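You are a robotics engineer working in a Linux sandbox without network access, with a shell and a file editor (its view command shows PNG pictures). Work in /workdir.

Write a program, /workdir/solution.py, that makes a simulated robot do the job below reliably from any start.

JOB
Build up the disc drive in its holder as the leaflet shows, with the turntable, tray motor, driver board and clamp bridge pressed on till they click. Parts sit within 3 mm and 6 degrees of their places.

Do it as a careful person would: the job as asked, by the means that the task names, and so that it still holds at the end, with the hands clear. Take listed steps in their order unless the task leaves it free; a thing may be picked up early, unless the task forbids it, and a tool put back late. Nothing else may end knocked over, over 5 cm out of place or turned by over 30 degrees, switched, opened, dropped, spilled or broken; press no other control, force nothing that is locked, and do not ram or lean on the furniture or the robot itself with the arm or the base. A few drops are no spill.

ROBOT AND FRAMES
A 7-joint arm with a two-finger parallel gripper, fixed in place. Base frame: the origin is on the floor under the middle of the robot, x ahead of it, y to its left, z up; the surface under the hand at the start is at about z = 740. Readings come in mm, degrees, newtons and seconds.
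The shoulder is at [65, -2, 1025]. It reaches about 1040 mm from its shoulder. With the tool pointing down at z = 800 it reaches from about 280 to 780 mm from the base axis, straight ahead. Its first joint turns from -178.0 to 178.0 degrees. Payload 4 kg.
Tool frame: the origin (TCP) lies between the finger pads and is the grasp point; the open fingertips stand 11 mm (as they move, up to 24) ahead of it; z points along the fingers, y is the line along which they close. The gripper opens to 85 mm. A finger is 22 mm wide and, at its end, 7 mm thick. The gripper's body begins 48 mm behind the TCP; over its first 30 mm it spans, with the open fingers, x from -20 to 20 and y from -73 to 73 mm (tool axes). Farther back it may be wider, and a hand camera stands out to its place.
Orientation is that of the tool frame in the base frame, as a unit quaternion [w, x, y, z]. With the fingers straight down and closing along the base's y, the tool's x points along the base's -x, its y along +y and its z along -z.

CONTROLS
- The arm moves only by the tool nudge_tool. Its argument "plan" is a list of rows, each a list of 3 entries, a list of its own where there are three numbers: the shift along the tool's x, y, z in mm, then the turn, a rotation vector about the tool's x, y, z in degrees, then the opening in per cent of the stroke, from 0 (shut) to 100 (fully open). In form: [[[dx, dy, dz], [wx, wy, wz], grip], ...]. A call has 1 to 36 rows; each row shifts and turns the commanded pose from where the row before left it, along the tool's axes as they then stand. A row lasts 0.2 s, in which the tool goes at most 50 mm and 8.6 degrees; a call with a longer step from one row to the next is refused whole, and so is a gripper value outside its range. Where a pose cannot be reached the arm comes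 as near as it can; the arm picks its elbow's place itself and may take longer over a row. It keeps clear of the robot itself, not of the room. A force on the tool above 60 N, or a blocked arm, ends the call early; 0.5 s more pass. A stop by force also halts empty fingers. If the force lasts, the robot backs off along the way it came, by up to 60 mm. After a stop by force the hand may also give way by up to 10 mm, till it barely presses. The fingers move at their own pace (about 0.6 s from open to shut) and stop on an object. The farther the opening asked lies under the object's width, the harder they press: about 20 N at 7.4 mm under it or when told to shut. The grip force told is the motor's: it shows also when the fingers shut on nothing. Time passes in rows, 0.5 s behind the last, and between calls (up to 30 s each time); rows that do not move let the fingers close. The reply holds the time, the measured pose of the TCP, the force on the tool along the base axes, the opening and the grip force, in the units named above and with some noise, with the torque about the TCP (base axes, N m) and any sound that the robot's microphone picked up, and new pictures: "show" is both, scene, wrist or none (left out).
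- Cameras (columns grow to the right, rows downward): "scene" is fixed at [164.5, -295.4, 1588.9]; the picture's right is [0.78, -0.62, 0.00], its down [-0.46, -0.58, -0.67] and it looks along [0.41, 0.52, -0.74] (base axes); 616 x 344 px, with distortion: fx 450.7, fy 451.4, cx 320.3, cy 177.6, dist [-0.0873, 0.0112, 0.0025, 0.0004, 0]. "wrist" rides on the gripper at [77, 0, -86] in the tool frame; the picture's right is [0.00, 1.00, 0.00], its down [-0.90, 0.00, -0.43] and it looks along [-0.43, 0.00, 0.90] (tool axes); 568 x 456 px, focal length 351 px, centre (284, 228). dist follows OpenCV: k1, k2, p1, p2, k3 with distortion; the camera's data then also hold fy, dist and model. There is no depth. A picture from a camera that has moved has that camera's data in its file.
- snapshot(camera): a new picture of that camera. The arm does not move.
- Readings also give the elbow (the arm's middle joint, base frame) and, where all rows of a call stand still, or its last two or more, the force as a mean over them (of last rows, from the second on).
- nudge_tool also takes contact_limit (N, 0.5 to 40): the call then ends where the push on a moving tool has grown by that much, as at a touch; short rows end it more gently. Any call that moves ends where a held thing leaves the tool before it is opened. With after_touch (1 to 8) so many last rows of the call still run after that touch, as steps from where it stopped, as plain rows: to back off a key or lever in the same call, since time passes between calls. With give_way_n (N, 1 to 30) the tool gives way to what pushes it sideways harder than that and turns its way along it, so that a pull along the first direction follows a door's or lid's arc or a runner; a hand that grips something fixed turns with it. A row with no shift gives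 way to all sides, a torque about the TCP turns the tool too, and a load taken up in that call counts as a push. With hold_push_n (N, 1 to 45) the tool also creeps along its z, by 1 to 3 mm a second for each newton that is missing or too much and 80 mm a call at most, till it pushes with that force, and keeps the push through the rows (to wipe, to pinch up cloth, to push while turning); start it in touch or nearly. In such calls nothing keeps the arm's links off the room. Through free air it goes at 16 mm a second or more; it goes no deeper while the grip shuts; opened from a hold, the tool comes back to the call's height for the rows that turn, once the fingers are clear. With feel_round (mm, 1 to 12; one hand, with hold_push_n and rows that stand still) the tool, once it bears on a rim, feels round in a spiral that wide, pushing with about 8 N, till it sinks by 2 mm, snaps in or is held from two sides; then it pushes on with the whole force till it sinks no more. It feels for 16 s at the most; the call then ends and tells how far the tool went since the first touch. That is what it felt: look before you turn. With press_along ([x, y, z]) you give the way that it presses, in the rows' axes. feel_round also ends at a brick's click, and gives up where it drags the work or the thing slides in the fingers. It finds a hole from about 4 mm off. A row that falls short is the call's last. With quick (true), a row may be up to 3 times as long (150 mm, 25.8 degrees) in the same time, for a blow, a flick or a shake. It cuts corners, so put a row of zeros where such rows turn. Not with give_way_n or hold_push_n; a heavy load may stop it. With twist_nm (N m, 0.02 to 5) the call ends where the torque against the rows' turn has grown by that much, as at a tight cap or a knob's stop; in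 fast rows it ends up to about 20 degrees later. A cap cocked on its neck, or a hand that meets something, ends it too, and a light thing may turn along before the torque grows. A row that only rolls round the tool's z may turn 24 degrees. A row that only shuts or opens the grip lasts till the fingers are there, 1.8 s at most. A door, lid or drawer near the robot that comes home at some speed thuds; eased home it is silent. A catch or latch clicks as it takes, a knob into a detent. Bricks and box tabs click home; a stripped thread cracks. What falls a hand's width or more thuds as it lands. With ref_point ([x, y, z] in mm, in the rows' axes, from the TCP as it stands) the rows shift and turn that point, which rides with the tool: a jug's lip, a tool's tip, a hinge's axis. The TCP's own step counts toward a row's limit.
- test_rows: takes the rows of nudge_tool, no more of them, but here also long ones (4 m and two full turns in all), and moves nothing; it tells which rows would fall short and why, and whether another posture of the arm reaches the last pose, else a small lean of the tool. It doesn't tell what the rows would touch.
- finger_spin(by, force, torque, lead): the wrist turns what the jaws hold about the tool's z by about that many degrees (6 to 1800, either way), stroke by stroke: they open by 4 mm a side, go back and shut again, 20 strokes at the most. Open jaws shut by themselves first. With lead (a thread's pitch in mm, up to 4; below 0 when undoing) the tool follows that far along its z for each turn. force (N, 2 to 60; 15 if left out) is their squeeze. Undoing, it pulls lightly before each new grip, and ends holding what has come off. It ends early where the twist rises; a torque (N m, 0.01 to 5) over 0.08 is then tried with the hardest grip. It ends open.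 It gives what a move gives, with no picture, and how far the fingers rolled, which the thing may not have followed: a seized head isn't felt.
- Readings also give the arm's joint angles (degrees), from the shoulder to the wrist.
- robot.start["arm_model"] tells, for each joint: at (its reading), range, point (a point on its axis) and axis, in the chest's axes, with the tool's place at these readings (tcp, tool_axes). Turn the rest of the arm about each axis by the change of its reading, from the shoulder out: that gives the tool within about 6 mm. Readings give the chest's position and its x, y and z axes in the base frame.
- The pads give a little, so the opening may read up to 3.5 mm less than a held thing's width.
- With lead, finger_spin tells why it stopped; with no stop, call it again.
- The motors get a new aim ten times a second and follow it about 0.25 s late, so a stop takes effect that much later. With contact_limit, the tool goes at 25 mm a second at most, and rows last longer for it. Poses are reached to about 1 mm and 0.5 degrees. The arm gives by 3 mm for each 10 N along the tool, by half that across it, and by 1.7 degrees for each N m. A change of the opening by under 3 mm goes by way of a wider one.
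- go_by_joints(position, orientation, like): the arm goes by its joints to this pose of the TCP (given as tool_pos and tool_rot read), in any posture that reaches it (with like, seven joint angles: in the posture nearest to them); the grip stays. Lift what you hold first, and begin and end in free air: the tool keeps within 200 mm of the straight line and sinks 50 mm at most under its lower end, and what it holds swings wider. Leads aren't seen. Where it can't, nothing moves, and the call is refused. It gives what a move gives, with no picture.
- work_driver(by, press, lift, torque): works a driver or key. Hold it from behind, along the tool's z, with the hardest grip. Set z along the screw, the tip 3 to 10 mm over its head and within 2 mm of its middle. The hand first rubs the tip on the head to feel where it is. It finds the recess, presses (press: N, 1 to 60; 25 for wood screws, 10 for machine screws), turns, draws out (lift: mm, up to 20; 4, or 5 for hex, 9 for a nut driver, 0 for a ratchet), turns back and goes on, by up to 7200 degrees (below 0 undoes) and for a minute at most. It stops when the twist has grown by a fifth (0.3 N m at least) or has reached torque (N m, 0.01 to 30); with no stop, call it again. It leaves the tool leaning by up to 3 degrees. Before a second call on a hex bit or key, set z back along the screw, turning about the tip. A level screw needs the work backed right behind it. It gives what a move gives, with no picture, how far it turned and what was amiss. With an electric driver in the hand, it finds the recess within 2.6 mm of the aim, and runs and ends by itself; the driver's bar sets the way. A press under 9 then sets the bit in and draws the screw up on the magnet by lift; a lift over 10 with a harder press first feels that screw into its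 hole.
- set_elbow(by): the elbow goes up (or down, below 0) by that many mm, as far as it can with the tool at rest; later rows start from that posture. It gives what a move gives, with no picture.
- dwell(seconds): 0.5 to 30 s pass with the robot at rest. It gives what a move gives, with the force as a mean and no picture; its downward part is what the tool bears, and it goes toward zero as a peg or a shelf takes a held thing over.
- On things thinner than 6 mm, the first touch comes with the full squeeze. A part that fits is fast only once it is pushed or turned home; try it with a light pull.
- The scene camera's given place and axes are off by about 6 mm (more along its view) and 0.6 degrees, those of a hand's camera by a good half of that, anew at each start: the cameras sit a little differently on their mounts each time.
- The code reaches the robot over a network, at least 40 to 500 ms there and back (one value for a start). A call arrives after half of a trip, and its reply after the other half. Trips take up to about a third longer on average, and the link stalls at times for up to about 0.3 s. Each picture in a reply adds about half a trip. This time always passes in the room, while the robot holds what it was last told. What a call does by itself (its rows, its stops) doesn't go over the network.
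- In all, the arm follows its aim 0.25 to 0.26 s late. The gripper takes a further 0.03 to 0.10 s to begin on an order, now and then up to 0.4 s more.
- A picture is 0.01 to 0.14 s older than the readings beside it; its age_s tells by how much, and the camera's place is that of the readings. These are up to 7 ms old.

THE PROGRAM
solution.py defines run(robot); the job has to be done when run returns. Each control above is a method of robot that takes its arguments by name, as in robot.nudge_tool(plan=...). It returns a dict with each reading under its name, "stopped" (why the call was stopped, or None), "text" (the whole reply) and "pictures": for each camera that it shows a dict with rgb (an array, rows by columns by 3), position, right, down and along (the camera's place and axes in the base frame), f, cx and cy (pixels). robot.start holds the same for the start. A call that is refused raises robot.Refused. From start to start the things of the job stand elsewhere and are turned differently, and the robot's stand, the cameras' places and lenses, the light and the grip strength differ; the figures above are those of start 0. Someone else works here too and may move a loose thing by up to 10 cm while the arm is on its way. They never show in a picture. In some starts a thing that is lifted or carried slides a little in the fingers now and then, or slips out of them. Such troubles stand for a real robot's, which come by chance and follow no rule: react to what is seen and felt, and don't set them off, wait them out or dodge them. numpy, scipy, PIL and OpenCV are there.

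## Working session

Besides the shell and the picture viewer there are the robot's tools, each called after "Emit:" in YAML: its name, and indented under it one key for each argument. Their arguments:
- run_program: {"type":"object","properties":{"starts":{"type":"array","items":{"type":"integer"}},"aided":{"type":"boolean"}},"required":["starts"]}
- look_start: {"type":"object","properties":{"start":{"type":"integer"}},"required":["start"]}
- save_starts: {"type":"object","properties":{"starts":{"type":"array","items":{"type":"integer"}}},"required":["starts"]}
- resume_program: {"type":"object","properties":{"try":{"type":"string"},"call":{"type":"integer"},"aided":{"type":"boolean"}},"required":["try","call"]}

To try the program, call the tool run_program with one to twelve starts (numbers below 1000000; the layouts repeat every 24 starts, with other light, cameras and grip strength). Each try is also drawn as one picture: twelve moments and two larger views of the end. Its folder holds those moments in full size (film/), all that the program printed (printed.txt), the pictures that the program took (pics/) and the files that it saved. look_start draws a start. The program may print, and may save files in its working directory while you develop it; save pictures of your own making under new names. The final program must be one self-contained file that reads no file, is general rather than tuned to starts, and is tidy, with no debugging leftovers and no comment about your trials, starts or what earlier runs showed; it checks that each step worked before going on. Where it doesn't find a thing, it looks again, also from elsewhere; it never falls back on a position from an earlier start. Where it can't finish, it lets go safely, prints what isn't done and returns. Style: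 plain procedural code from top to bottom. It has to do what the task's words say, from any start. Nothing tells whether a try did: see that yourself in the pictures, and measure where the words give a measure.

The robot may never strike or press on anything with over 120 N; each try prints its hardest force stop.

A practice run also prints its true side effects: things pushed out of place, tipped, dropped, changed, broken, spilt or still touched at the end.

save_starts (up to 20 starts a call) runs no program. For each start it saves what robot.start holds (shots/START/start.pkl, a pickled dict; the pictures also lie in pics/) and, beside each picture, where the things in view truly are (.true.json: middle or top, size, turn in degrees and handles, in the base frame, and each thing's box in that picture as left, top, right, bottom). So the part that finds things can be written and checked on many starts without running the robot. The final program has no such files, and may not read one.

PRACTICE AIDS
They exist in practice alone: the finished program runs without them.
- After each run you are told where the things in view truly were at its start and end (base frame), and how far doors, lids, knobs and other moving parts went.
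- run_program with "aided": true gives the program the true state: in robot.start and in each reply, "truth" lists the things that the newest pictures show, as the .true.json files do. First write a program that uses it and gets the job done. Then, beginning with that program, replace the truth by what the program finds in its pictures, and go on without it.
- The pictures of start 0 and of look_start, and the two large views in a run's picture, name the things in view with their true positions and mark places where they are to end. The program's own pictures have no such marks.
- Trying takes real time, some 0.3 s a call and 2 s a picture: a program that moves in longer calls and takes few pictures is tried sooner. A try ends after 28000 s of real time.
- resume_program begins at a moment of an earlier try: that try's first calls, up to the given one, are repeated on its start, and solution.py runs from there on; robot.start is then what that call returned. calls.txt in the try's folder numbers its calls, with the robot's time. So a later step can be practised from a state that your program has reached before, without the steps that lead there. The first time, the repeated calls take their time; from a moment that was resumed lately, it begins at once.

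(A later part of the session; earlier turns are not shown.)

```bash
cd /workdir; cat src/1_geometry.py src/2_models.py
```

```text
"""Builds up the disc drive in its holder, in the order of the leaflet.

Every part is described by a few boxes and cylinders. These models are fitted to the edges in the
hand camera's pictures: to find the parts, to see how one sits in the fingers, and to check it in
its seat. Lengths are in mm, angles in degrees, poses are 4 x 4 matrices in the base frame.
"""
from types import SimpleNamespace as Record

import cv2
import numpy as np
from scipy.spatial.transform import Rotation

inv = np.linalg.inv
norm = np.linalg.norm


# ---------------------------------------------------------------- geometry

def rot(x=0.0, y=0.0, z=0.0):
    """Rotation matrix of a rotation vector."""
    return cv2.Rodrigues(np.radians([x, y, z]))[0]


def rotvec(R):
    return Rotation.from_matrix(R).as_rotvec(degrees=True)


def pose(p=(0, 0, 0), R=np.eye(3)):
    T = np.eye(4)
    T[:3, :3], T[:3, 3] = R, p
    return T


def apply(T, points):
    return np.asarray(points, float) @ T[:3, :3].T + T[:3, 3]


def shifted(T, by):
    return pose(by) @ T


def unit(v):
    return v / np.maximum(norm(v, axis=-1, keepdims=True), 1e-9)


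def wrap(angle):
    return (angle + 180) % 360 - 180


def heading(v):
    return np.degrees(np.arctan2(v[1], v[0]))


def angle_between(a, b):
    return np.degrees(np.arccos(np.clip(unit(a) @ unit(b), -1, 1)))


def turn_onto(a, b):
    """The smallest rotation vector that takes direction a to direction b."""
    return unit(np.cross(a, b)) * angle_between(a, b)


UP = np.array([0.0, 0.0, 1.0])
DOWNWARD = rot(x=180)


# ---------------------------------------------------------------- models of boxes and cylinders

def box(x, y, size_x, size_y, z0, z1, colour=None):
    return Record(form='box', low=np.array([x - size_x / 2, y - size_y / 2, z0]),
                  high=np.array([x + size_x / 2, y + size_y / 2, z1]), colour=colour)


def cylinder(x, y, radius, z0, z1, colour=None, top_radius=None):
    return Record(form='cylinder', x=x, y=y, z0=z0, z1=z1, r0=radius, r1=top_radius or radius, colour=colour)


def disc(x, y, radius, z, colour=None):
    """A round hole or mark in a level face."""
    return cylinder(x, y, radius, z - 0.02, z + 0.02, colour)


def patch(x, y, size_x, size_y, z, colour=None):
    """A square hole or mark in a level face."""
    return box(x, y, size_x, size_y, z - 0.02, z + 0.02, colour)


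def make_model(shapes, step):
    """Points along the shapes' edges, `step` apart, and the shapes as arrays for ray casting."""
    points, tangents, flanks = [], [], []
    boxes = [s for s in shapes if s.form == 'box']
    cylinders = [s for s in shapes if s.form == 'cylinder']
    for s in boxes:
        size = s.high - s.low
        for axis in np.flatnonzero(size > 0.1):
            n = max(1, round(size[axis] / step))
            along = np.outer((np.arange(n) + 0.5) / n, np.eye(3)[axis])
            for corner in np.ndindex(2, 2, 2):
                if corner[axis] == 0 and (corner[2] or size[2] > 0.1):
                    points.append(s.low + (along + corner) * size)
                    tangents.append(np.tile(np.eye(3)[axis], (n, 1)))
    for s in cylinders:
        height = s.z1 - s.z0
        for z, r in [(s.z1, s.r1), (s.z0, s.r0)][:2 if height > 0.1 else 1]:
            a = np.linspace(0, 2 * np.pi, max(8, round(2 * np.pi * r / step)), endpoint=False)
            points.append(np.c_[s.x + r * np.cos(a), s.y + r * np.sin(a), z + 0 * a])
            tangents.append(np.c_[-np.sin(a), np.cos(a), 0 * a])
        n = round(height / step)
        for t in (np.arange(n) + 0.5) / max(n, 1):
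            flanks.append((s.x, s.y, s.z0 + t * height, s.r0 + t * (s.r1 - s.r0), (s.r1 - s.r0) / height))
    points = np.vstack(points)
    low, high = points.min(0), points.max(0)
    return Record(points=points, tangents=np.vstack(tangents), flanks=np.reshape(flanks, (-1, 5)),
                  boxes=np.reshape([(s.low, s.high) for s in boxes], (-1, 2, 3)),
                  cylinders=np.reshape([(s.x, s.y, s.z0, s.z1, min(s.r0, s.r1)) for s in cylinders], (-1, 5)),
                  colours=[s.colour for s in boxes + cylinders], middle=(low + high) / 2,
                  corners=low + np.array(list(np.ndindex(2, 2, 2))) * (high - low))


def cast(model, origins, directions, shrink=0.0):
    """For each ray and shape: how far along the ray the shape begins (inf if it is missed)."""
    o, d = np.broadcast_arrays(origins, np.where(abs(directions) < 1e-7, 1e-7, directions))
    o, d = o[:, None], d[:, None]
    a, b = (model.boxes[:, 0] + shrink - o) / d, (model.boxes[:, 1] - shrink - o) / d
    enter, leave = np.minimum(a, b).max(2), np.maximum(a, b).min(2)
    leave[:, (model.boxes[:, 1] - model.boxes[:, 0]).min(1) < 2 * shrink] = -1
    x, y, z0, z1, r = model.cylinders.T
    a, b = (z0 + shrink - o[..., 2]) / d[..., 2], (z1 - shrink - o[..., 2]) / d[..., 2]
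    dx, dy, ox, oy = d[..., 0], d[..., 1], o[..., 0] - x, o[..., 1] - y
    square = dx ** 2 + dy ** 2
    nearest = -(ox * dx + oy * dy) / square
    spare = (r - shrink) ** 2 - (ox * dy - oy * dx) ** 2 / square
    half = np.sqrt(np.maximum(spare, 0) / square)
    enter = np.c_[enter, np.maximum(np.minimum(a, b), nearest - half)]
    leave = np.c_[leave, np.where(z1 - z0 < 2 * shrink, -1, np.minimum(np.maximum(a, b), nearest + half))]
    return np.where((enter < leave) & (leave > 0), np.maximum(enter, 0), np.inf)


def blocked(model, points, eye, shrink=0.12):
    """Which points the model hides from an eye (all in the model's frame)."""
    return (cast(model, points, eye - points, shrink) < 1).any(1)


def outline(model, eye):
    """The model's edge points and tangents, with its cylinders' contours as seen from an eye."""
    centre, radius, slope = model.flanks[:, :3], model.flanks[:, 3:4], model.flanks[:, 4:]
    to_eye = eye - centre
    cosine = (radius + slope * to_eye[:, 2:])[:, 0] / np.maximum(np.hypot(to_eye[:, 0], to_eye[:, 1]), 1e-6)
    real = abs(cosine) < 0.97
    points, tangents = [model.points], [model.tangents]
    for side in (1, -1):
        a = np.arctan2(to_eye[:, 1], to_eye[:, 0]) + side * np.arccos(np.clip(cosine, -1, 1))
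        outward = np.c_[np.cos(a), np.sin(a), 0 * a]
        points.append((centre + outward * radius)[real])
        tangents.append((outward * slope + UP)[real])
    return np.vstack(points), np.vstack(tangents)


# ---------------------------------------------------------------- the things of the job
# Each thing's z points up and its y away from the drive's gear end, as it sits in the drive.

SIDES = (-1, 1)


def pin(x, y, radius, z0, z1):
    return [cylinder(x, y, radius, z0, z1 - 2), cylinder(x, y, radius, z1 - 2, z1, top_radius=radius / 2)]


def frame_shapes():
    """The drive frame in its holder; z = 0 is the frame's floor."""
    shapes = [box(0, 0, 163, 185, -8, -2.9, 'metal'), box(0, 0, 124, 168, -2.9, 0, 'black'),
              box(-47, -58, 7.2, 41.5, 0, 8.1, 'white'), disc(-19.25, -58, 13.2, 2.3)]
    shapes += pin(3, -58, 1.9, 0, 21.1) + pin(30, -58, 2.35, 0, 14.1)
    for a in SIDES:
        shapes += [box(a * 60.6, 0, 2.8, 168, 0, 9, 'black'), box(0, a * 82.6, 124, 2.8, 0, 9, 'black'),
                   box(a * 54, -4, 9.7, 13.9, 0, 38.9, 'black'),
                   box(a * 66.6, 0, 5.6, 24, -2.9, 6.1, 'white'), box(0, a * 88.6, 16, 5.6, -2.9, 6.1, 'white')]
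        shapes += pin(a * 54, -4, 2.4, 38.9, 46.9) + pin(a * 38, -20, 2.4, 0, 20.1) + pin(a * 38, 68, 2.4, 0, 20.1)
        for b in SIDES:
            shapes += [box(a * 66.6, b * 77.9, 5.6, 27, -2.9, 6.1, 'white'), disc(a * 75.9, b * 54.4, 4, -2.2),
                       box(a * 54.4, b * 88.6, 16, 5.6, -2.9, 6.1, 'white')]
    return shapes


def deck_shapes():
    shapes = [box(0, 0, 92.2, 104.1, 0, 2, 'metal'), patch(0, 20, 21.8, 41.8, 2),
              cylinder(0, -28, 13, 2, 11, 'olive'), cylinder(0, -28, 1.9, 11, 18)]
    for a in SIDES:
        shapes += [disc(a * 38, b * 44, 3, 2) for b in SIDES]
        shapes += [box(a * 17, y, 9.9, 7.6, 2, 10.8, 'black') for y in (-8, 48)]
    return shapes


def bridge_shapes():
    shapes = [box(0, 0, 122.3, 34.1, 0, 3, 'metal'), disc(0, 0, 8.5, 3)]
    for a in SIDES:
        shapes += [disc(a * 54, 0, 2.7, 3), patch(a * 32, 0, 17.9, 9.8, 3), box(0, a * 16.3, 92, 1.5, 3, 8.7, 'metal')]
    return shapes


def damper_shapes(colour):
    return [cylinder(0, 0, 7.3, 0, 4.5, colour), cylinder(0, 0, 7.3, 6.4, 10.9, colour),
            disc(0, 0, 2.65, 10.9), disc(0, 0, 2.65, 0)]


def kind(name, colour, shapes, step, holds=(), turns=(0,), reversible=False, lying=np.eye(3)):
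    """A kind of thing and the colour that marks it. turns: turns about its z that leave it the same;
    reversible: either end may be up; lying: how it usually rests."""
    return Record(name=name, colour=colour, model=make_model(shapes, step), step=step, holds=holds, turns=turns,
                  reversible=reversible, lying=lying)


def hold(at, width, depths, angles, pitch=0):
    """A way to grip: the point between the pads, the width there, how far the fingertips go past that
    point, the headings of the tool's x in the thing's frame, and the tool's pitch to the thing's z."""
    return Record(at=np.array(at, float), width=width, depths=depths, angles=angles, pitch=pitch)


ROUND = tuple(range(0, 360, 10))
ALONG_X, ALONG_Y = (90, 270), (0, 180)

FRAME = kind('drive frame', 'black', frame_shapes(), 3.0)
GREY_BOARD = kind('grey parts board', 'grey', [box(0, 0, 188, 238, -8, 0, 'grey'), cylinder(0, -35, 1.7, 0, 13.5)]
                  + [box(55 + a * 2.6, 85, 2.5, 43, 0, 10.6) for a in SIDES]
                  + [box(x, y, 5.7, 12, 0, 10) for x in (-68.3, -22.3) for y in (68.3, 102.3)], 3.0)
DARK_BOARD = kind('dark parts board', 'black', [box(0, 0, 149, 239, -8, 0, 'black')]
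                  + [box(a * 44, 64, 7.8, 37.5, 0, 9.8) for a in SIDES]
                  + [box(a * 26, -50, 7.8, 90, 0, 9.8) for a in SIDES], 4.0)

LEAFLET = kind('leaflet', 'white', [box(0, 154, 430, 310, -2, 0, 'white')], 6.0, lying=rot(x=59))

DAMPER_HOLDS = [hold((0, 0, 5.45), 14.6, (4, 2.5, 1), ROUND)]
ORANGE_DAMPER = kind('orange damper', 'orange', damper_shapes('orange'), 1.0, DAMPER_HOLDS, ROUND, True)
BLUE_DAMPER = kind('blue damper', 'blue', damper_shapes('blue'), 1.0, DAMPER_HOLDS, ROUND, True)
DECK = kind('motor deck', 'olive', deck_shapes(), 2.0, [hold((0, -28, 6.5), 26, (3.3, 2.3), ROUND)])
ROD = kind('guide rod', 'glint', [cylinder(0, 0, 2, 0, 60, 'glint')], 1.2,
           [hold((0, 0, 30), 4, (1.6, 1.1), ROUND, 90)], ROUND, True, rot(x=-90))
SLED = kind('laser sled', 'orange', [box(0, 0, 29.4, 21.5, 0, 5.9, 'metal'), box(0, 0, 45.8, 21.6, 5.9, 11.6, 'metal'),
                           box(0, -2.5, 17.4, 13.4, 11.6, 14.9, 'black'), patch(0, 8, 40.3, 5.8, 11.6, 'orange'),
                           disc(0, -3.5, 3, 14.9, 'blue')], 1.3,
            [hold((0, 0, 8.7), 21.6, (5, 3), ALONG_Y), hold((0, 0, 8.7), 45.8, (2.3,), ALONG_X)])
TURNTABLE = kind('turntable', 'black', [cylinder(0, 0, 14.6, 0, 7.6, 'black'), disc(0, 0, 11.5, 7.6, 'black'),
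                               cylinder(0, 0, 7.5, 7.6, 11.7, 'grey', 5.5)], 1.3,
                 [hold((0, 0, 3.8), 29.2, (2.6, 1.4), ROUND)], ROUND)
LARGE_GEAR = kind('large gear', 'white', [cylinder(0, 0, 20, 0, 7, 'white'), cylinder(0, 0, 6.8, 7, 11.8, 'white'),
                                 disc(0, 0, 2.75, 11.8), disc(0, 0, 2.75, 0)], 1.3,
                  [hold((0, 0, 9.4), 13.6, (1.6,), ROUND), hold((0, 0, 3.5), 38, (2.3, 1.2), ROUND)], ROUND)
TRAY_MOTOR = kind('tray motor', 'olive', [cylinder(0, 0, 11.9, 0, 11, 'olive'), cylinder(0, 0, 4.85, 13.3, 19.1, 'yellow')],
                  1.1, [hold((0, 0, 5.5), 23.8, (2, 0.5), ROUND)], ROUND)
DOUBLE_GEAR = kind('double gear', 'yellow', [cylinder(0, 0, 6.9, 0, 13, 'yellow'), cylinder(0, 0, 18, 13, 19.1, 'yellow'),
                                   disc(0, 0, 2.1, 19.1), disc(0, 0, 2.1, 0)], 1.3,
                   [hold((0, 0, 16), 34, (4, 2.5), ROUND)], ROUND)
DRIVER_BOARD = kind('driver board', 'green', [box(0, 0, 1.6, 36.2, 0, 28, 'green'), box(2.9, 10, 4.2, 12, 20.5, 27.3, 'white'),
                                     box(1.9, -7, 2.2, 12, 10.5, 22, 'black')], 1.2,
                    [hold((0, 0, 21), 36, (6,), ALONG_Y)])
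BRIDGE = kind('clamp bridge', 'metal', bridge_shapes(), 2.0, [hold((0, 0, 4.3), 34, (5.5, 4), ALONG_Y)], (0, 180))
CLAMPER = kind('disc clamper', 'white', [cylinder(0, 0, 7.3, 0, 5, 'white'), cylinder(0, 0, 13, 5, 18.1, 'white'),
                                cylinder(0, 0, 13, 18.1, 19.1, 'white', 12), disc(0, 0, 8, 19.1, 'metal')], 1.2,
               [hold((0, 0, 12), 26, (5, 3), ROUND)], ROUND)


def step(thing, seat, entry, clicks=False):
    """A step of the leaflet: the seat in the frame, and how far over the seat the part first engages."""
    return Record(kind=thing, seat=seat, entry=entry, clicks=clicks)


STEPS = [step(BLUE_DAMPER, pose((-38, 68, 0)), 20), step(BLUE_DAMPER, pose((38, 68, 0)), 20),
         step(ORANGE_DAMPER, pose((-38, -20, 0)), 20), step(ORANGE_DAMPER, pose((38, -20, 0)), 20),
         step(DECK, pose((0, 24, 11)), 9),
         step(ROD, pose((-17, 14, 19), rot(x=-90)), 5), step(ROD, pose((17, 14, 19), rot(x=-90)), 5),
         step(SLED, pose((0, 44, 15)), 6),
         step(TURNTABLE, pose((0, -4, 23)), 6, True),
         step(LARGE_GEAR, pose((30, -58, 0)), 14), step(TRAY_MOTOR, pose((-19.25, -58, 0)), 2.5, True),
         step(DOUBLE_GEAR, pose((3, -58, 0)), 21),
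         step(DRIVER_BOARD, pose((-47, -58, 0)), 8, True),
         step(BRIDGE, pose((0, -4, 39)), 8, True),
         step(CLAMPER, pose((0, -4, 37)), 5)]


# ---------------------------------------------------------------- the hand

STROKE = 85.0
PAD_THICKNESS = 6.7
CAMERA_IN_TOOL = pose((77, 0, -86), rot(y=-25.5) @ rot(z=90))


def fingertip(gap):
    """How far the fingertips stand ahead of the TCP at this opening."""
    return float(np.interp(gap, [0, 12, 25, 38, 51, 68, 85], [24.1, 24.2, 23.9, 22.8, 20.8, 16.6, 11]))


def finger_shapes(gap, inner_gap=None):
    """Pads and links at an opening; with inner_gap, the pads sweep on to that one."""
    inner_gap = gap if inner_gap is None else inner_gap
    tip, outer = fingertip(gap), gap / 2 + PAD_THICKNESS
    shapes = []
    for a in SIDES:
        shapes += [box(0, a * (outer + inner_gap / 2) / 2, 22, outer - inner_gap / 2, tip - 37.5, fingertip(inner_gap)),
                   box(0, a * (outer + 3.5), 16, 7, tip - 37.5, tip - 10),
                   box(0, a * (gap / 2 + 13), 36, 25, tip - 70, tip - 35),
                   box(0, a * (gap / 4 + 36), 26, 28, -70, tip - 46)]
    return shapes


BODY_SHAPES = [box(0, 0, 40, 146, -78, -48), box(0, 0, 150, 100, -200, -78), box(77, 0, 48, 48, -125, -68),
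               box(0, 0, 100, 100, -360, -200)]
```

```bash
cd /workdir; cat src/3_fit.py src/5_motion.py
```

```text
# ---------------------------------------------------------------- fitting models to pictures

state = Record()


def camera_pose(view):
    return shifted(view.given, -state.offset) @ state.mount


def pixels(view, points):
    """Where points given in the camera's frame appear."""
    return view.centre + view.focal * points[..., :2] / np.maximum(points[..., 2:], 1)


def project(view, points):
    return pixels(view, apply(inv(camera_pose(view)), points))


def rays(view, uv):
    """Directions in the base frame of the rays through pixels."""
    flat = (np.asarray(uv, float) - view.centre) / view.focal
    return np.concatenate([flat, np.ones_like(flat[..., :1])], -1) @ camera_pose(view)[:3, :3].T


def on_level(view, uv, z):
    """The points at height z that pixels show."""
    eye, d = camera_pose(view)[:3, 3], rays(view, uv)
    return eye + d * (z - eye[2]) / np.minimum(d[..., 2:], -0.05)


def sample(image, uv, border=cv2.BORDER_REPLICATE):
    uv = uv.astype(np.float32)
    return cv2.remap(image, uv[..., 0], uv[..., 1], cv2.INTER_LINEAR, borderMode=border)


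def is_clear(view, uv):
    """Which pixels lie inside the picture and are not covered by the hand."""
    height, width = view.clear.shape
    ij = np.clip(np.round(uv), 0, [width - 1, height - 1]).astype(int)
    return view.clear[ij[..., 1], ij[..., 0]] > 0


def edge_field(image):
    """For each pixel a complex number: how clear its edge is (0 to 1), at twice the angle of its normal."""
    slope = (cv2.Sobel(image, -1, 1, 0) + 1j * cv2.Sobel(image, -1, 0, 1)) / 8
    field = (slope ** 2).sum(2) / (image.mean(2) + 10)
    return field / (abs(field) + 0.5)


def make_view(picture, gap, holding=False):
    """A picture of the hand camera, with a mask of what the fingers leave in sight."""
    u, _, vt = np.linalg.svd(np.array([picture['right'], picture['down'], picture['along']]).T)
    view = Record(given=pose(picture['position'], u @ vt), focal=picture['f'], shades=None, maps={},
                  centre=np.array([picture['cx'], picture['cy']]) - 0.5,
                  image=cv2.GaussianBlur(picture['rgb'].astype(np.float32), (0, 0), 0.6))
    view.clear = np.pad(np.ones(np.subtract(view.image.shape[:2], 6), np.uint8), 3)
    to_camera = inv(CAMERA_IN_TOOL @ state.mount)
    for s in finger_shapes(gap + 1.0 * holding):
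        corners = s.low + np.array(list(np.ndindex(2, 2, 2))) * (s.high - s.low)
        if holding and s.high[2] > fingertip(gap) - 1:
            corners[:, 0] = s.high[0]
        hull = cv2.convexHull(np.round(pixels(view, apply(to_camera, corners))).astype(np.int32))
        cv2.fillConvexPoly(view.clear, hull, 0)
        cv2.polylines(view.clear, [hull], True, 0, 1 if holding else state.hand_margin)
    view.edges = (edge_field(view.image) * view.clear).astype(np.complex64)
    return view


def visible_edges(model, T, view, covers=()):
    """The edge points that a view shows: in the camera's frame, as pixels, and their normals in the picture."""
    camera = camera_pose(view)
    M = inv(camera) @ T
    eye = inv(M)[:3, 3]
    points, tangents = outline(model, eye)
    seen = apply(M, points)
    uv = pixels(view, seen)
    along = pixels(view, seen + 0.1 * tangents @ M[:3, :3].T) - uv
    i = np.flatnonzero(is_clear(view, uv) & (seen[:, 2] > 20) & (norm(along, axis=1) * seen[:, 2] > 0.03 * view.focal))
    i = i[~blocked(model, points[i], eye)]
    for thing in covers:
        back = inv(thing.T)
        i = i[~blocked(thing.kind.model, apply(back @ T, points[i]), apply(back, camera[:3, 3]), 0.4)]
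    along = unit(along[i])
    return seen[i], uv[i], np.c_[-along[:, 1], along[:, 0]]


def find_edges(view, uv, normals, reach):
    """Looks along each normal for a strong, near edge: its distance in pixels and its weight (0 to 1)."""
    s = np.arange(-np.ceil(reach) - 1, np.ceil(reach) + 1.01, 0.5)
    line = uv[:, None] + s[:, None] * normals[:, None]
    across = np.c_[normals[:, 1], -normals[:, 0]][:, None]
    profile = sum(sample(view.image, line + k * across) for k in (-1, 0, 1)) / 3
    slope = norm(profile[:, 2:] - profile[:, :-2], axis=2)
    contrast = slope / np.sqrt(profile[:, 1:-1].mean(2) + 10)
    weight = contrast ** 2 / (contrast ** 2 + 0.36)
    peak = (slope[:, 1:-1] >= slope[:, :-2]) & (slope[:, 1:-1] > slope[:, 2:])
    merit = peak * (weight * np.sqrt(np.minimum(contrast, 4)))[:, 1:-1] * np.exp(-(s[2:-2] / reach) ** 2)
    row, j = np.arange(len(uv)), merit.argmax(1)
    a, b, c = slope[row, j], slope[row, j + 1], slope[row, j + 2]
    found = peak[row, j]
    distance = s[j + 2] + 0.25 * (a - c) / np.minimum(a - 2 * b + c, -1e-6)
    return np.where(found, distance, reach), found * weight[row, j + 1]


def shifted_sums(image, uv, weights, reach):
    """Weighted sums of an image's pixels, for every common shift of up to `reach` pixels."""
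    windows = np.lib.stride_tricks.sliding_window_view(np.pad(image, reach), (2 * reach + 1,) * 2)
    u, v = np.clip(np.round(uv).astype(int), 0, np.subtract(image.shape[::-1], 1)).T
    return np.tensordot(weights.astype(image.dtype), windows[v, u], 1).real


def shift_scores(view, uv, normals, reach, most=150):
    """How well edge points meet the picture's edges, on average, for every common shift."""
    some = slice(None, None, 1 + len(uv) // most)
    wanted = (normals[some, 0] - 1j * normals[some, 1]) ** 2
    return shifted_sums(view.edges, uv[some], wanted / (len(wanted) + 5), reach)


def common_shift(view, uv, normals, reach):
    """The shift and zoom that bring edge points best onto the picture's edges, as distances along the normals."""
    spread, zooms = uv - uv.mean(0), np.linspace(-0.05, 0.05, 11)
    scores = np.array([shift_scores(view, uv + z * spread, normals, reach, 400) for z in zooms])
    k, v, u = np.unravel_index(scores.argmax(), scores.shape)
    return (normals * (zooms[k] * spread + [u - reach, v - reach])).sum(1)


def fit(model, T, views, reaches, slack=(20, 20, 20, 40, 40, 40), axes=None, covers=(), calibrate=False):
    """Moves a model until its edges lie on those in the views; gives the new pose.

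    reaches: how many pixels to search in each round. slack: how far the pose may be off, as shifts along
    and turns about the axes of the pose `axes`. With calibrate, the camera's mount is fitted as well.
    """
    axes = pose(apply(T, model.middle)) if axes is None else axes
    stiffness = np.r_[1 / np.square(slack), [0.05] * 3 + [100] * 3 if calibrate else [1e12] * 6]
    moved = np.zeros(12)
    degree = np.pi / 180
    for reach in reaches:
        A, b = np.diag(stiffness), -stiffness * moved
        for view in views:
            seen, uv, normals = visible_edges(model, T, view, covers)
            if len(seen) < 6:
                continue
            if reach > 8:
                distance, weight = common_shift(view, uv, normals, reach), np.full(len(uv), 0.1)
            else:
                distance, weight = find_edges(view, uv, normals, reach)
                weight = weight / (1 + (distance / max(reach / 2.5, 0.6)) ** 2) ** 2
            pull = view.focal / seen[:, 2:] * np.c_[normals, -(normals * seen[:, :2]).sum(1) / seen[:, 2]]
            M = inv(axes) @ camera_pose(view)
            turned = pull @ M[:3, :3].T
            J = np.c_[turned, degree * np.cross(apply(M, seen), turned), -pull, -degree * np.cross(seen, pull)]
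            A += J.T @ (J * weight[:, None])
            b += J.T @ (weight * distance)
        change = np.linalg.solve(A, b)
        moved += change
        T = axes @ pose(change[:3], rot(*change[3:6])) @ inv(axes) @ T
        if calibrate:
            state.mount = state.mount @ pose(change[6:9], rot(*change[9:]))
    return T


def edge_support(model, T, view, covers=()):
    """The share of the model's edges that a view confirms, and how many edge points it shows."""
    _, uv, normals = visible_edges(model, T, view, covers)
    if len(uv) < 6:
        return 0.0, 0
    distance, weight = find_edges(view, uv, normals, 1.5)
    return float(np.mean(weight * np.exp(-0.5 * (distance / 0.8) ** 2))), len(uv)


def shapes_at(model, T, view, uv, covers=()):
    """The pixels that nothing else covers, and the model's shape that each of them shows (-1 for none)."""
    uv = uv[is_clear(view, uv)]
    eye, directions = camera_pose(view)[:3, 3], rays(view, uv)
    depth = cast(model, apply(inv(T), eye), directions @ T[:3, :3])
    nearest, shown = depth.min(1), np.full(len(uv), True)
    for thing in covers:
        other = cast(thing.kind.model, apply(inv(thing.T), eye), directions @ thing.T[:3, :3], 0.4).min(1)
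        shown &= (nearest <= other) | (nearest == np.inf)
    return uv[shown], np.where(nearest < np.inf, depth.argmin(1), -1)[shown]


# ---------------------------------------------------------------- moving the arm

SHOULDER = np.array([65.0, 0.0, 1025.0])
UPPER_ARM, FOREARM, HAND = 421.0, 314.0, 310.0
ROW_SHIFT, ROW_TURN, ROWS_PER_CALL = 48.0, 8.3, 36


class Trouble(Exception):
    """A step did not go as planned."""


def tool_turn(psi, pitch=0.0, roll=0.0):
    """The tool pointing down with its camera side at heading psi; pitch lifts the camera side."""
    return rot(z=psi) @ rot(y=-pitch) @ rot(x=roll) @ DOWNWARD


def split_turn(T):
    """A tool pose's heading, and its lean from straight down as a rotation vector."""
    lean = turn_onto(-UP, T[:3, 2])
    return heading(rot(*-lean) @ T[:3, 0]), lean


def wrist_of(T):
    return T[:3, 3] - HAND * T[:3, 2] - SHOULDER


def last_joint(T):
    """About the angle of the last joint at a tool pose."""
    return wrap(split_turn(T)[0] - heading(wrist_of(T)))


def reachable(T):
    """Whether the arm reaches a tool pose with its elbow up and room to spare in its joints."""
    wrist = wrist_of(T)
    far = norm(wrist)
    if not 275 < far < UPPER_ARM + FOREARM - 12 or np.hypot(*wrist[:2]) < 130 or abs(last_joint(T)) > 150:
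        return False
    ahead = (far ** 2 + UPPER_ARM ** 2 - FOREARM ** 2) / (2 * far)
    elbow = unit(wrist) * ahead + unit(UP - wrist * wrist[2] / far ** 2) * np.sqrt(UPPER_ARM ** 2 - ahead ** 2)
    return angle_between(wrist - elbow, T[:3, 2]) < 108


def note(reading):
    w, x, y, z = reading['tool_rot']
    state.reading = reading
    state.tool = pose(reading['tool_pos'], Rotation.from_quat([x, y, z, w]).as_matrix())


def poses_between(start, goal, shift):
    """Row by row from one pose to another, the way round that keeps the last joint within its range."""
    (psi, lean), (_, goal_lean) = split_turn(start), split_turn(goal)
    turn = last_joint(goal) - last_joint(start) + wrap(heading(wrist_of(goal)) - heading(wrist_of(start)))
    way = goal[:3, 3] - start[:3, 3]
    n = int(np.ceil(max(1, norm(way) / shift, 1.1 * np.hypot(turn, norm(goal_lean - lean)) / ROW_TURN)))
    return [pose(start[:3, 3] + t * way, rot(*lean + t * (goal_lean - lean)) @ tool_turn(psi + t * turn))
            for t in np.arange(1, n + 1) / n]


def nudge(rows, **options):
    note(state.robot.nudge_tool(plan=rows, **options))
    state.sounds += state.reading['text']


def move(*goals, gap=None, shift=ROW_SHIFT, rest=0, picture=False, **options):
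    """Takes the tool through poses in straight lines. Gives False if a touch or the arm's reach ends it early."""
    state.gap = state.gap if gap is None else float(np.clip(gap, 0, STROKE))
    poses = [state.tool]
    for goal in goals:
        poses += poses_between(poses[-1], goal, shift)
    poses += [poses[-1]] * rest
    steps = [inv(a) @ b for a, b in zip(poses, poses[1:])]
    rows = [[s[:3, 3].tolist(), rotvec(s[:3, :3]).tolist(), 100 * state.gap / STROKE] for s in steps]
    for first in range(0, len(rows), ROWS_PER_CALL):
        if picture and first + ROWS_PER_CALL >= len(rows):
            options['show'] = 'wrist'
        nudge(rows[first:first + ROWS_PER_CALL], **options)
        if state.reading['stopped'] or 'out of reach' in state.reading['text']:
            return False
    return True


def move_by_joints(goal):
    """Goes to a pose high over the table in the upright posture, whatever the posture before."""
    x, y, z, w = Rotation.from_matrix(goal[:3, :3]).as_quat()
    note(state.robot.go_by_joints(position=goal[:3, 3].tolist(), orientation=[w, x, y, z],
                                  like=[heading(wrist_of(goal)), 10, 0, 100, 0, 50, last_joint(goal)]))


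def raise_elbow():
    """Turning the tool swings the elbow aside; this sets it upright again."""
    if abs(state.reading['joint angles'][2]) > 20:
        note(state.robot.set_elbow(by=200))


def camera_over(target, height, aside=0.0):
    """A tool pose with the camera `height` over a point and looking at it, from as straight above as the arm allows."""
    psi = heading(target - SHOULDER)
    for pitch in (25, 15, 33, 5, 41, -5, -15, 49):
        camera = pose(R=tool_turn(psi, pitch) @ CAMERA_IN_TOOL[:3, :3])
        sight = camera[:3, :3] @ [0, -0.15, 1]
        camera[:3, 3] = target + sight * height / sight[2] + aside * camera[:3, 0]
        T = camera @ inv(CAMERA_IN_TOOL)
        if reachable(T):
            break
    return T
```

```bash
cd /workdir; cat src/4_find.py; cat dv.py t4.py old/d1.py
```

```text
# ---------------------------------------------------------------- finding things

# Ranges of warmth, greenness and lightness: logarithms, measured against the table's colour.
COLOURS = {'table': ((-0.07, 0.08), (-0.03, 0.03), (-0.9, 0.35)),
           'black': ((0.24, 0.40), (-0.08, -0.01), (-4.0, -0.25)),
           'grey': ((0.31, 0.35), (-0.04, -0.01), (-0.3, 0.45)),
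           'metal': ((0.24, 0.33), (-0.07, -0.035), (-0.2, 1.2)),
           'white': ((0.38, 0.44), (-0.06, -0.01), (0.1, 1.2)),
           'olive': ((0.46, 0.58), (-0.02, 0.05), (-0.8, 1.2)),
           'orange': ((1.0, 3.5), (-0.15, 0.14), (-1.3, 0.6)),
           'yellow': ((0.8, 1.6), (0.13, 0.4), (-1.0, 0.8)),
           'green': ((0.2, 0.5), (0.15, 0.9), (-1.8, 0.2)),
           'blue': ((-1.6, -0.3), (-0.08, 0.1), (-1.3, 0.6)),
           'glint': ((0.08, 0.38), (-0.07, 0.0), (-0.8, 1.2))}
COLOUR_SLACK = (0.03, 0.02, 0.15)
LEVELS = (0, 8, 18)
PAST_ROD_ENDS = np.array([np.arange(-14, -3), np.arange(64, 75)])[..., None] * UP
TILT_RINGS = ((0, 1), (25, 6), (50, 8), (90, 12), (135, 8), (180, 1))


def shades(rgb):
    red, green, blue = np.moveaxis(np.log(rgb + 2), -1, 0)
    return np.stack([red - blue, green - (red + blue) / 2, (red + green + blue) / 3], -1)


def table_shade(views):
    """The table's colour: the commonest one among the cooler half of all pixels."""
    values = np.vstack([shades(view.image[view.clear > 0][::20]) for view in views])
    values = values[values[:, 0] < np.median(values[:, 0])]
    counts, bounds = np.histogram(values[:, 0], np.arange(-1, 1, 0.02))
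    return np.median(values[abs(values[:, 0] - bounds[counts.argmax()] - 0.01) < 0.04], 0)


def colour_map(view, colour):
    """How well each pixel has this colour, from 0 to 1.

    A glint must also stand out from what is round it; glare may hide any of the light colours.
    """
    if view.shades is None:
        view.shades = (shades(view.image) - state.table_shade).astype(np.float32)
        table = (abs(view.shades[..., 0]) < 0.06) & (view.shades[..., 2] > -0.8)
        if table.mean() > 0.03:
            view.shades[..., 2] -= np.median(view.shades[table, 2])
    if colour not in view.maps:
        low, high = np.float32(COLOURS[colour]).T
        excess = (view.shades - np.clip(view.shades, low, high)) / np.float32(COLOUR_SLACK)
        match = np.exp(-np.square(excess).sum(2))
        if colour == 'glint':
            round_about = shades(cv2.medianBlur(view.image.astype(np.uint8), 19).astype(np.float32))
            match *= np.clip(abs(shades(view.image) - round_about) @ [5, 0, 5] - 0.25, 0, 1)
        elif colour in ('metal', 'olive', 'white'):
            match[view.image.max(2) > 243] = 0.6
        view.maps[colour] = (match * view.clear).astype(np.float32)
    return view.maps[colour]


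def make_grid(low, high, cell):
    xy = np.stack(np.meshgrid(np.arange(low[0], high[0], cell), np.arange(low[1], high[1], cell)), -1)
    return Record(low=xy[0, 0], cell=cell, xy=xy)


def onto_grid(view, image, grid, z):
    """What a picture shows on a level grid at height z."""
    M = inv(camera_pose(view))[:3] @ [[grid.cell, 0, grid.low[0]], [0, grid.cell, grid.low[1]], [0, 0, z], [0, 0, 1]]
    K = np.array([[view.focal, 0, view.centre[0]], [0, view.focal, view.centre[1]], [0, 0, 1]])
    return cv2.warpPerspective(image, K @ M, grid.xy.shape[1::-1], flags=cv2.INTER_LINEAR | cv2.WARP_INVERSE_MAP)


def colour_on_grid(views, colour, grid, z):
    """The mean of the views' colour maps on a level grid."""
    seen = sum(onto_grid(view, np.float32(view.clear), grid, z) for view in views)
    return sum(onto_grid(view, colour_map(view, colour), grid, z) for view in views) / (seen + 0.2)


def from_above(model, T, grid):
    """The height of a model over each cell of a grid (-inf where it is not), and the shape on top there."""
    heights, shapes = np.full(grid.xy.shape[:2], -np.inf), np.full(grid.xy.shape[:2], -1)
    corners = apply(T, model.corners)[:, :2]
    near = ((grid.xy >= corners.min(0)) & (grid.xy <= corners.max(0))).all(2)
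    depth = cast(model, apply(inv(T), np.c_[grid.xy[near], np.full(near.sum(), 2000)]), -T[2, :3])
    heights[near], shapes[near] = 2000 - depth.min(1), depth.argmin(1)
    return heights, np.where(heights > -np.inf, shapes, -1)


def on_grid(grid, values, points):
    """The values of the cells under points."""
    ij = np.round((points[..., :2] - grid.low) / grid.cell).astype(int)
    return values[np.clip(ij[..., 1], 0, values.shape[0] - 1), np.clip(ij[..., 0], 0, values.shape[1] - 1)]


def add_to_ground(thing):
    """Enters a thing that stays where it is into the height map."""
    ground = state.ground
    ground.heights = np.maximum(ground.heights, from_above(thing.kind.model, thing.T, ground)[0])
    ground.least, ground.most = cv2.erode(ground.heights, np.ones((4, 4))), cv2.dilate(ground.heights, np.ones((4, 4)))


def resting(thing, T, shifts=np.zeros((1, 3))):
    """How plausible it is, from 0 to 1, that a loose thing lies so: not in the ground, nor far over it."""
    model = thing.model
    points = apply(T, np.vstack([model.points[::1 + len(model.points) // 60], model.flanks[::3, :3]]))
    points[len(points) - len(model.flanks[::3]):, 2] -= model.flanks[::3, 3] * np.hypot(*T[:2, 2])
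    points = points + shifts[:, None]
    sunk = (on_grid(state.ground, state.ground.least, points) - points[..., 2]).max(1)
    afloat = (points[..., 2] - on_grid(state.ground, state.ground.most, points)).min(1)
    sunk, afloat = np.maximum([sunk, afloat], 1) - 1
    return np.exp(-(sunk / 2.5) ** 2) * (0.6 + 0.4 * np.exp(-(afloat / 2) ** 2))


def templates(thing, cell):
    """Weights for the colours of a resting thing seen from above; and the heights of its mark and its middle."""
    model = thing.model
    T = pose(-thing.lying @ model.middle, thing.lying)
    corners = apply(T, model.corners)
    border = int(np.ceil(max(4, corners[:, :2].min() / -12) / cell))
    half = cell * (np.ceil(norm(corners[:, :2], axis=1).max() / cell) + border + 7 * (thing is ROD))
    grid = make_grid((-half, -half), (half + cell / 2,) * 2, cell)
    heights, shapes = from_above(model, T, grid)
    colours = np.array(model.colours + [None])[shapes]
    weights = {c: (colours == c) / np.sqrt((colours == c).sum()) for c in set(colours.flat) - {None}}
    weights[thing.colour] *= 2
    total = sum(w.sum() for w in weights.values())
    ring = (cv2.dilate(np.uint8(shapes >= 0), np.ones((2 * border + 1,) * 2)) > 0) & (shapes < 0)
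    ring = ring / ring.sum()
    if thing is ROD:
        past_ends = (abs(grid.xy[..., 0]) < 2) & (abs(grid.xy[..., 1]) > 33)
        ring += 0.7 * past_ends / past_ends.sum()
    weights[thing.colour] -= weights[thing.colour].sum() * ring
    mark = np.median(heights[colours == thing.colour])
    return {c: np.float32(w / total) for c, w in weights.items()}, mark - corners[:, 2].min(), -corners[:, 2].min()


def candidates(thing, views, low, high, levels, count):
    """The likeliest places of a thing by its colours, as poses of its middle."""
    grid = make_grid(low, high, 1.4 if thing is ROD else max(thing.step, 2.0))
    weights, mark, middle = templates(thing, grid.cell)
    size = len(weights[thing.colour])
    turn = 360 if len(thing.turns) == 1 else 180 if len(thing.turns) == 2 or thing is ROD else 1
    best, where = np.zeros(grid.xy.shape[:2], np.float32), np.zeros(grid.xy.shape[:2] + (2,))
    for level in levels:
        maps = {c: colour_on_grid(views, c, grid, state.table_z + level + mark) for c in weights}
        for yaw in np.arange(0, turn, 6 if thing is ROD else 10):
            M = cv2.getRotationMatrix2D((size // 2, size // 2), -yaw, 1)
            score = sum(cv2.filter2D(maps[c], -1, cv2.warpAffine(w, M, (size, size)), borderType=cv2.BORDER_CONSTANT)
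                        for c, w in weights.items())
            where[score > best] = level, yaw
            best = np.maximum(best, score)
    found = []
    while len(found) < count and best.max() > 0.04:
        at = np.unravel_index(best.argmax(), best.shape)
        found.append(pose((*grid.xy[at], state.table_z + where[at][0] + middle), rot(z=where[at][1])))
        best[norm(grid.xy - grid.xy[at], axis=2) < np.clip(0.3 * size * grid.cell, 12, 20 if thing.holds else 60)] = 0
    return found


def attitudes(thing, T):
    """Ways a part may lie, as turns (base axes) from the level pose T."""
    if thing is ROD:
        return [rot(z=yaw) @ rot(*tilt * np.cross(UP, T[:3, 2])) for yaw in (-3, 0, 3) for tilt in (0, -11, 11)]
    rings = TILT_RINGS[:4] if thing.reversible else TILT_RINGS if thing.turns is ROUND else ((0, 1), (13, 6))
    tilts = [rot(*rot(z=360 * k / n) @ [tilt, 0, 0]) for tilt, n in rings for k in range(n)]
    return [R @ rot(z=yaw) for R in tilts for yaw in ((0, 180) if len(thing.turns) == 1 else (0,))]


def showing(views, point, count=4):
    """The nearest views that show a point."""
    views = [view for view in views if is_clear(view, project(view, point))]
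    return sorted(views, key=lambda view: norm(view.given[:3, 3] - point))[:count]


def colour_samples(thing, T, view, covers=()):
    """Pixels by the colour that they should have; under None, those round the thing."""
    corners = project(view, apply(T, thing.model.corners))
    middle, size, turn = cv2.minAreaRect(np.float32(np.clip(corners, -200, 800)))
    spread = np.mgrid[-0.5:0.5:26j, -0.5:0.5:26j].reshape(2, -1).T * np.add(size, 8)
    uv, shapes = shapes_at(thing.model, T, view, middle + spread @ rot(z=turn)[:2, :2].T, covers)
    colours = np.array([c or 'any' for c in thing.model.colours] + [None])[shapes]
    return {c: uv[colours == c] for c in set(colours) - {'any'}}


def agreement(thing, T, views, covers=()):
    """How well a thing in this pose explains the views' edges and colours, from 0 to 1."""
    scores, counts = [0], [10]
    for view in views:
        match = {c: sample(colour_map(view, c or thing.colour), uv[None]).mean()
                 for c, uv in colour_samples(thing, T, view, covers).items()}
        spill = match.pop(None, 0)
        if thing is ROD:
            spill = max(spill, sample(colour_map(view, 'glint'), project(view, apply(T, PAST_ROD_ENDS))).mean(1).max())
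        if thing.colour in match:
            support, count = edge_support(thing.model, T, view, covers)
            colour = np.sqrt(match[thing.colour] * np.mean(list(match.values()))) * (1 - spill)
            scores.append(support * colour)
            counts.append(count)
    return float(np.average(scores, weights=counts))


def best_shift(thing, T, views, radius, covers=(), loose=False):
    """Shifts a pose by up to `radius` (along x, y, z) to where edges and colours agree most; gives score and pose."""
    shifts = np.mgrid[-1:1:15j, -1:1:15j, -1:1:9j].reshape(3, -1).T * radius
    middle = apply(T, thing.model.middle)
    total = 0.1 - 1e-4 * np.square(shifts).sum(1)
    for view in views:
        offsets = np.round(project(view, middle + shifts) - project(view, middle)).astype(int)
        reach = min(abs(offsets).max(), 40)
        scores = shift_scores(view, *visible_edges(thing.model, T, view, covers)[1:], reach)
        groups = [(c or thing.colour, uv[::1 + len(uv) // 120], 0.4 if c == thing.colour else 0.15 if c else -0.4)
                  for c, uv in colour_samples(thing, T, view, covers).items()]
        if thing is ROD:
            groups.append(('glint', project(view, apply(T, PAST_ROD_ENDS)).reshape(-1, 2), -0.3))
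        for colour, uv, weight in groups:
            scores += shifted_sums(colour_map(view, colour), uv, np.full(len(uv), weight / len(uv)), reach)
        total += scores[tuple(np.clip(offsets, -reach, reach).T[::-1] + reach)]
    if loose:
        total *= resting(thing, T, shifts)
    return total.max(), shifted(T, shifts[total.argmax()])


def turned(thing, T, R):
    """A pose turned by R (base axes) about the thing's middle."""
    middle = apply(T, thing.model.middle)
    return pose(middle, R) @ shifted(T, -middle)


def levelled(thing, T):
    """The pose without tilt, on the ground that lies under the thing's middle."""
    axis = T[:3, 2]
    T = turned(thing, T, rot(*turn_onto(axis, axis * [1, 1, 0] if thing is ROD else UP)))
    floor = on_grid(state.ground, state.ground.least, apply(T, thing.model.middle))
    return shifted(T, UP * (floor - apply(T, thing.model.points)[:, 2].min()))


def fit_loose(thing, T, views, level=False):
    """A loose part fitted to the edges, free to tilt or kept level."""
    reaches = (8, 6, 4, 3, 2, 2, 1.5) if thing.step >= 2 else (3, 2, 1.5) if thing is ROD else (4, 3, 2, 2, 1.5)
    slack = (3, 3, 0.01, 0.01, 0.01, 15) if level else (3, 3, 3, 15, 15, 15)
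    T = fit(thing.model, T, views, reaches, slack, covers=state.covers)
    score = agreement(thing, T, views, state.covers) * resting(thing, T)[0]
    return Record(kind=thing, T=T, score=score * (1.2 if level else 1))


def best_of(thing, guesses, views, radius, count):
    """Fits the most promising guesses at a loose part, and the best one once more as lying level."""
    ranked = sorted((best_shift(thing, T, views, (radius,) * 3, state.covers, True) for T in guesses), key=lambda r: -r[0])
    best = max((fit_loose(thing, T, views) for _, T in ranked[:count]), key=lambda part: part.score)
    T = best_shift(thing, levelled(thing, best.T), views, (4, 4, 0), state.covers)[1]
    return max(best, fit_loose(thing, T, views, level=True), key=lambda part: part.score)


def polish(part, views):
    """Tries other attitudes, and then poses round the best one, until none explains the views better."""
    thing = part.kind
    angle = 150 / norm(np.ptp(thing.model.corners, axis=0)) + 4
    level = levelled(thing, part.T)
    guesses = [turned(thing, level, R) for R in attitudes(thing, level)]
    for first in (True, False, False, False):
        other = best_of(thing, guesses, views, 7 if first else 4, 8)
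        if other.score > part.score + 0.005:
            part = other
        elif not first:
            break
        guesses = [turned(thing, part.T, rot(*a * axis)) for a in (angle, -angle) for axis in np.eye(3)]
    return part


def find_parts(thing, views, low, high, count):
    """Possible parts of one kind within a rectangle, the best first."""
    found = []
    for place in candidates(thing, views, low, high, LEVELS, count):
        T = place @ pose(R=thing.lying) @ pose(-thing.model.middle)
        guesses = [turned(thing, T, R) for R in attitudes(thing, T)]
        found.append(best_of(thing, guesses, showing(views, place[:3, 3]), 7, 3))
    return sorted(found, key=lambda part: -part.score)


def find_fixture(thing, views, low, high):
    """The best fit of something large that stands level on the table."""
    found = [Record(kind=thing, T=np.eye(4), score=0.0)]
    for place in candidates(thing, views, low, high, (0,), 2):
        for turn in (0, 180):
            T = place @ pose(R=rot(z=turn)) @ pose(-thing.model.middle)
            near = sorted(views, key=lambda view: -is_clear(view, project(view, apply(T, thing.model.points))).sum())[:4]
            T = fit(thing.model, T, near, (24, 14, 7, 7, 5, 4, 3, 2), slack=(30, 30, 0.01, 0.001, 0.001, 10))
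            found.append(Record(kind=thing, T=T, score=agreement(thing, T, near)))
    return max(found, key=lambda fixture: fixture.score)


def find_leaflet(views, low, high):
    """The leaflet leans back from its foot: the long near side of the largest white patch."""
    grid = make_grid(low, high, 2.0)
    white = np.uint8(colour_on_grid(views, 'white', grid, state.table_z) > 0.35)
    white = cv2.morphologyEx(white, cv2.MORPH_OPEN, np.ones((3, 3)))
    patches = cv2.findContours(white, cv2.RETR_EXTERNAL, cv2.CHAIN_APPROX_SIMPLE)[0]
    if not patches or cv2.contourArea(max(patches, key=cv2.contourArea)) < 1500:
        return []
    hull = cv2.convexHull(max(patches, key=cv2.contourArea))
    corners = grid.low + grid.cell * cv2.approxPolyDP(hull, 3, True)[:, 0]
    a, b = max(zip(corners, np.roll(corners, -1, 0)), key=lambda side: side[0][1] - side[1][1])
    return [Record(kind=LEAFLET, T=pose((*(a + b) / 2, state.table_z), rot(z=heading(b - a)) @ LEAFLET.lying))]


"""dev helpers: loads src/*.py into this namespace"""
import glob,pickle,json,time,sys,os
from tl import grid,save
for _f in sorted(glob.glob('/workdir/src/[0-9]*.py')): exec(compile(open(_f).read(),_f,'exec'))
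np.set_printoptions(precision=2,suppress=True,linewidth=160)
def reset(h=None):
    state.offset=np.zeros(3); state.mount=np.eye(4) if h is None else pose(h[:3],rot(*h[3:])); state.hand_margin=12
def mount6(): return np.r_[state.mount[:3,3],rotvec(state.mount[:3,:3])]
def desc(T): return '(%.2f %.2f %.2f yaw %.1f tilt %.1f)'%(*T[:3,3],heading(T[:3,0]),angle_between(T[:3,2],UP))
def show(view,items=(),s=3,at=None,size=120,gam=0.7,mask=False):
    im=(255*(view.image/255.)**gam).astype(np.uint8)
    if mask: im[view.clear==0,0]=160
    im=cv2.resize(im,None,fx=s,fy=s,interpolation=cv2.INTER_CUBIC)
    for k,(m,T) in enumerate(items):
        for u in visible_edges(m,T,view)[1]: cv2.circle(im,tuple(np.round((u+0.5)*s-0.5).astype(int)),1 if s>2.5 else 0,[(255,0,255),(0,255,0),(255,255,0)][k%3] if len(items)<4 else (255,0,255),-1)
    if at is not None:
        c=(project(view,at)+0.5)*s
        im=cv2.getRectSubPix(im,(int(size*s)//2*2+1,int(size*s)//2*2+1),(float(round(c[0])),float(round(c[1]))))
    return im
SETS=[0,1,2,4,5,8,9,11,12,13,15,16,18]
def data(s): return pickle.load(open(glob.glob(f'/workdir/runs/01[01]_start{s}/log.pkl')[0],'rb'))
KINDS={s.kind.name:s.kind for s in STEPS}
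def frame_truth(TR): return np.array([t for t in TR if t['name']=='drive frame'][0]['centre'][:2]+[748.])
def setup(s):
    L,TR=data(s); reset(); state.offset,state.mount,F=pickle.load(open('/workdir/v/cal.pkl','rb'))[s]; state.hand_margin=4
    return L,TR,F
def V_(r): return make_view(r['cam'],r['finger_gap'])
def label(im,t):
    im=np.ascontiguousarray(im); cv2.putText(im,t,(2,12),0,0.42,(255,255,0),1); return im
def perr(K,A,B):
    d=norm(apply(A,K.model.middle)-apply(B,K.model.middle))
    a=angle_between(A[:3,2],B[:3,2]); a=min(a,180-a) if K.reversible else a
    if K.turns is not ROUND: b=abs(wrap(heading(A[:3,0])-heading(B[:3,0]))); a=max(a,min(b,180-b) if len(K.turns)==2 else b)
    return d,a
def scene(s):
    L,TR,F=setup(s); state.table_z=F[2,3]-8
    V=[V_(r) for r in L[1:13]]; state.table_shade=table_shade(V)
    f=f'/workdir/v/fix{s}.pkl'
    if not os.path.exists(f): pickle.dump([find_fixture(K,V,(280,-350),(1000,680)).T for K in(GREY_BOARD,DARK_BOARD)]+[find_leaflet(V,(280,-350),(1050,680))[0].T],open(f,'wb'))
    fx=[Record(kind=K,T=T) for K,T in zip((FRAME,GREY_BOARD,DARK_BOARD,LEAFLET),[F]+pickle.load(open(f,'rb')))]
    state.ground=make_grid((250,-400),(1100,720),1.0); state.ground.heights=np.full(state.ground.xy.shape[:2],state.table_z)
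    for t in fx: add_to_ground(t)
    state.covers=fx[:2]; state.fixtures=fx
    return L,TR,F,V
from dv import *
RES=pickle.load(open('v/seed.pkl','rb'));OUT={}
for s in map(int,sys.argv[1:]):
    L,TR,F,V=scene(s); t=time.time()
    o=[]
    for i,n,T,*_ in RES[s]:
        K=KINDS[n];c=apply(T,K.model.middle);W=[V_(L[i]),V_(L[i+1])];tg=L[i]['tag']
        P=find_parts(K,W,c[:2]-130,c[:2]+130,6 if K is ROD else 3)
        tr=[r[2] for r in RES[s] if r[1]==n]
        false=max([p.score for p in P if min(perr(K,p.T,T)[0] for T in tr)>15]+[0])
        P=[p for p in P if perr(K,p.T,T)[0]<15]
        if not P: o.append(n+'[%d] MISSED'%i);continue
        p=polish(P[0],W);d,a=perr(K,p.T,T);OUT[s,i]=(n,p.T,p.score,false)
        e=apply(p.T,K.model.middle)-tg['centre'];tl=angle_between(p.T[:3,2],UP)
        tl=abs(90-tl) if K is ROD else min(tl,180-tl) if K.reversible else tl
        tt=tg['tilt'] if K is not ROD else 11*(tg['centre'][2] in(746,747))
        if norm(e)>2 or abs(tl-tt)>4 or (a>5 and K is not ROD) or false>0.75*p.score: o.append('%s[%d] %.2f (%s tilt %.0f/%d) false %.2f'%(n,i,p.score,e.round(1),tl,tt,false))
    print(s,' | '.join(sorted(o)),'%.0fs'%(time.time()-t),flush=True)
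pickle.dump(OUT,open('v/out%s.pkl'%sys.argv[1],'wb'))
import pickle
def run(robot):
    state.robot=robot; state.gap=85; state.sounds=''; note(robot.start)
    log=[];truth={}
    def keep(tag):
        r=state.reading
        if 'wrist' not in r.get('pictures',{}): print('nopic',tag,);return
        d={k:v for k,v in r.items() if k!='pictures'}; d['cam']=r['pictures']['wrist']; d['tag']=tag; log.append(d)
        for t in r['truth'] if isinstance(r['truth'],list) else r['truth']['things']: truth[t['name'],tuple(np.round(np.array(t['centre'])/8))]=t
    keep('start')
    k=0
    move_by_joints(camera_over(np.array([420,-170,740.]),320)); print(state.reading['joint angles'],state.reading['time'])
    for x in (420,610,780):
        for y in (-170,40,250,460)[::1 if k%2==0 else -1]:
            T=camera_over(np.array([x,y,740.]),320)
            if not move(T,rest=1,picture=True): print('short',x,y,state.reading['joint angles'])
            keep('survey')
        k+=1
        raise_elbow()
    print({t['name'] for t in truth.values()}-{s.kind.name for s in STEPS})
    b=[t for t in truth.values() if 'driver' in t['name']][0]['centre']
    c=np.array([50*round((b[0]-130)/50)+20,50*round((b[1]+262)/50),748.]); az=heading(c-SHOULDER)
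    for psi,pitch,d in ((0,25,230),(0,0,200),(-90,0,200),(-90,30,200),(90,30,200),(90,0,200)):
        cam=pose(R=tool_turn(az+psi,pitch)@CAMERA_IN_TOOL[:3,:3]); s=cam[:3,:3]@[0,-0.25,1]; cam[:3,3]=c+s*d/s[2]
        T=cam@inv(CAMERA_IN_TOOL)
        if not move(T,rest=1,picture=True): print('short',psi,pitch,reachable(T),state.reading['joint angles'])
        keep('frame')
    print(state.reading['joint angles'],state.reading['time']); raise_elbow(); print(state.reading['joint angles'],state.reading['time'])
    names=[s.kind.name for s in STEPS]
    parts=[]
    for t in truth.values():
        if t['name'] in names and not any(p['name']==t['name'] and norm(np.subtract(p['centre'],t['centre']))<10 for p in parts): parts.append(t)
    while parts:
        t=min(parts,key=lambda t:norm(t['centre']-state.tool[:3,3]));parts.remove(t)
        for a in (-55,55):
            T=camera_over(np.array(t['centre']),190,a)
            if not move(T,rest=1,picture=True): print('short',t['name'],reachable(T),state.reading['joint angles'])
            keep(t)
        raise_elbow()
    print(state.reading['time'],len(log))
    for d in log:
        d['cam']=dict(d['cam']); d['cam']['rgb']=np.asarray(d['cam']['rgb'],np.uint8)
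    pickle.dump((log,list(truth.values())),open('log.pkl','wb'))
```

```bash
cd /workdir; ps aux | grep t4 | head; wc -l v/o1.txt v/o2.txt; cat v/o1.txt | cut -c1-200 | head -100
```

```text
root        12  0.0  0.0      0     0 ?        I    16:21   0:00 [kworker/u8:0-ext4-rsv-conversion]
root       355  0.0  0.0      0     0 ?        I<   16:21   0:00 [kworker/R-ext4-rsv-conversion]
root       367  0.0  0.0      0     0 ?        I<   16:21   0:00 [kworker/R-ext4-rsv-conversion]
agent     2727  0.0  0.0   4320  2640 ?        S    17:52   0:00 grep t4
   4 v/o1.txt
   4 v/o2.txt
   8 total
0  148s
1 guide rod[19] 0.17 ([ 0.   1.2 -0.8] tilt 0/0) false 0.41 | guide rod[27] 0.34 ([ 0.3  0.1 -0.8] tilt 0/0) false 0.26 133s
2 clamp bridge[45] 0.62 ([-0.2  0.8 -1.9] tilt 5/0) false 0.29 | guide rod[25] 0.31 ([-0.6  0.  -1. ] tilt 7/11) false 0.13 | laser sled[43] 0.61 ([0.1 1.3 1.4] tilt 10/0) false 0.00 153s
4 guide rod[43] 0.39 ([-0.2  0.2  0.3] tilt 11/11) false 0.33 | orange damper[19] 0.46 ([ 0.4 -0.4  0.4] tilt 20/22) false 0.00 157s
```

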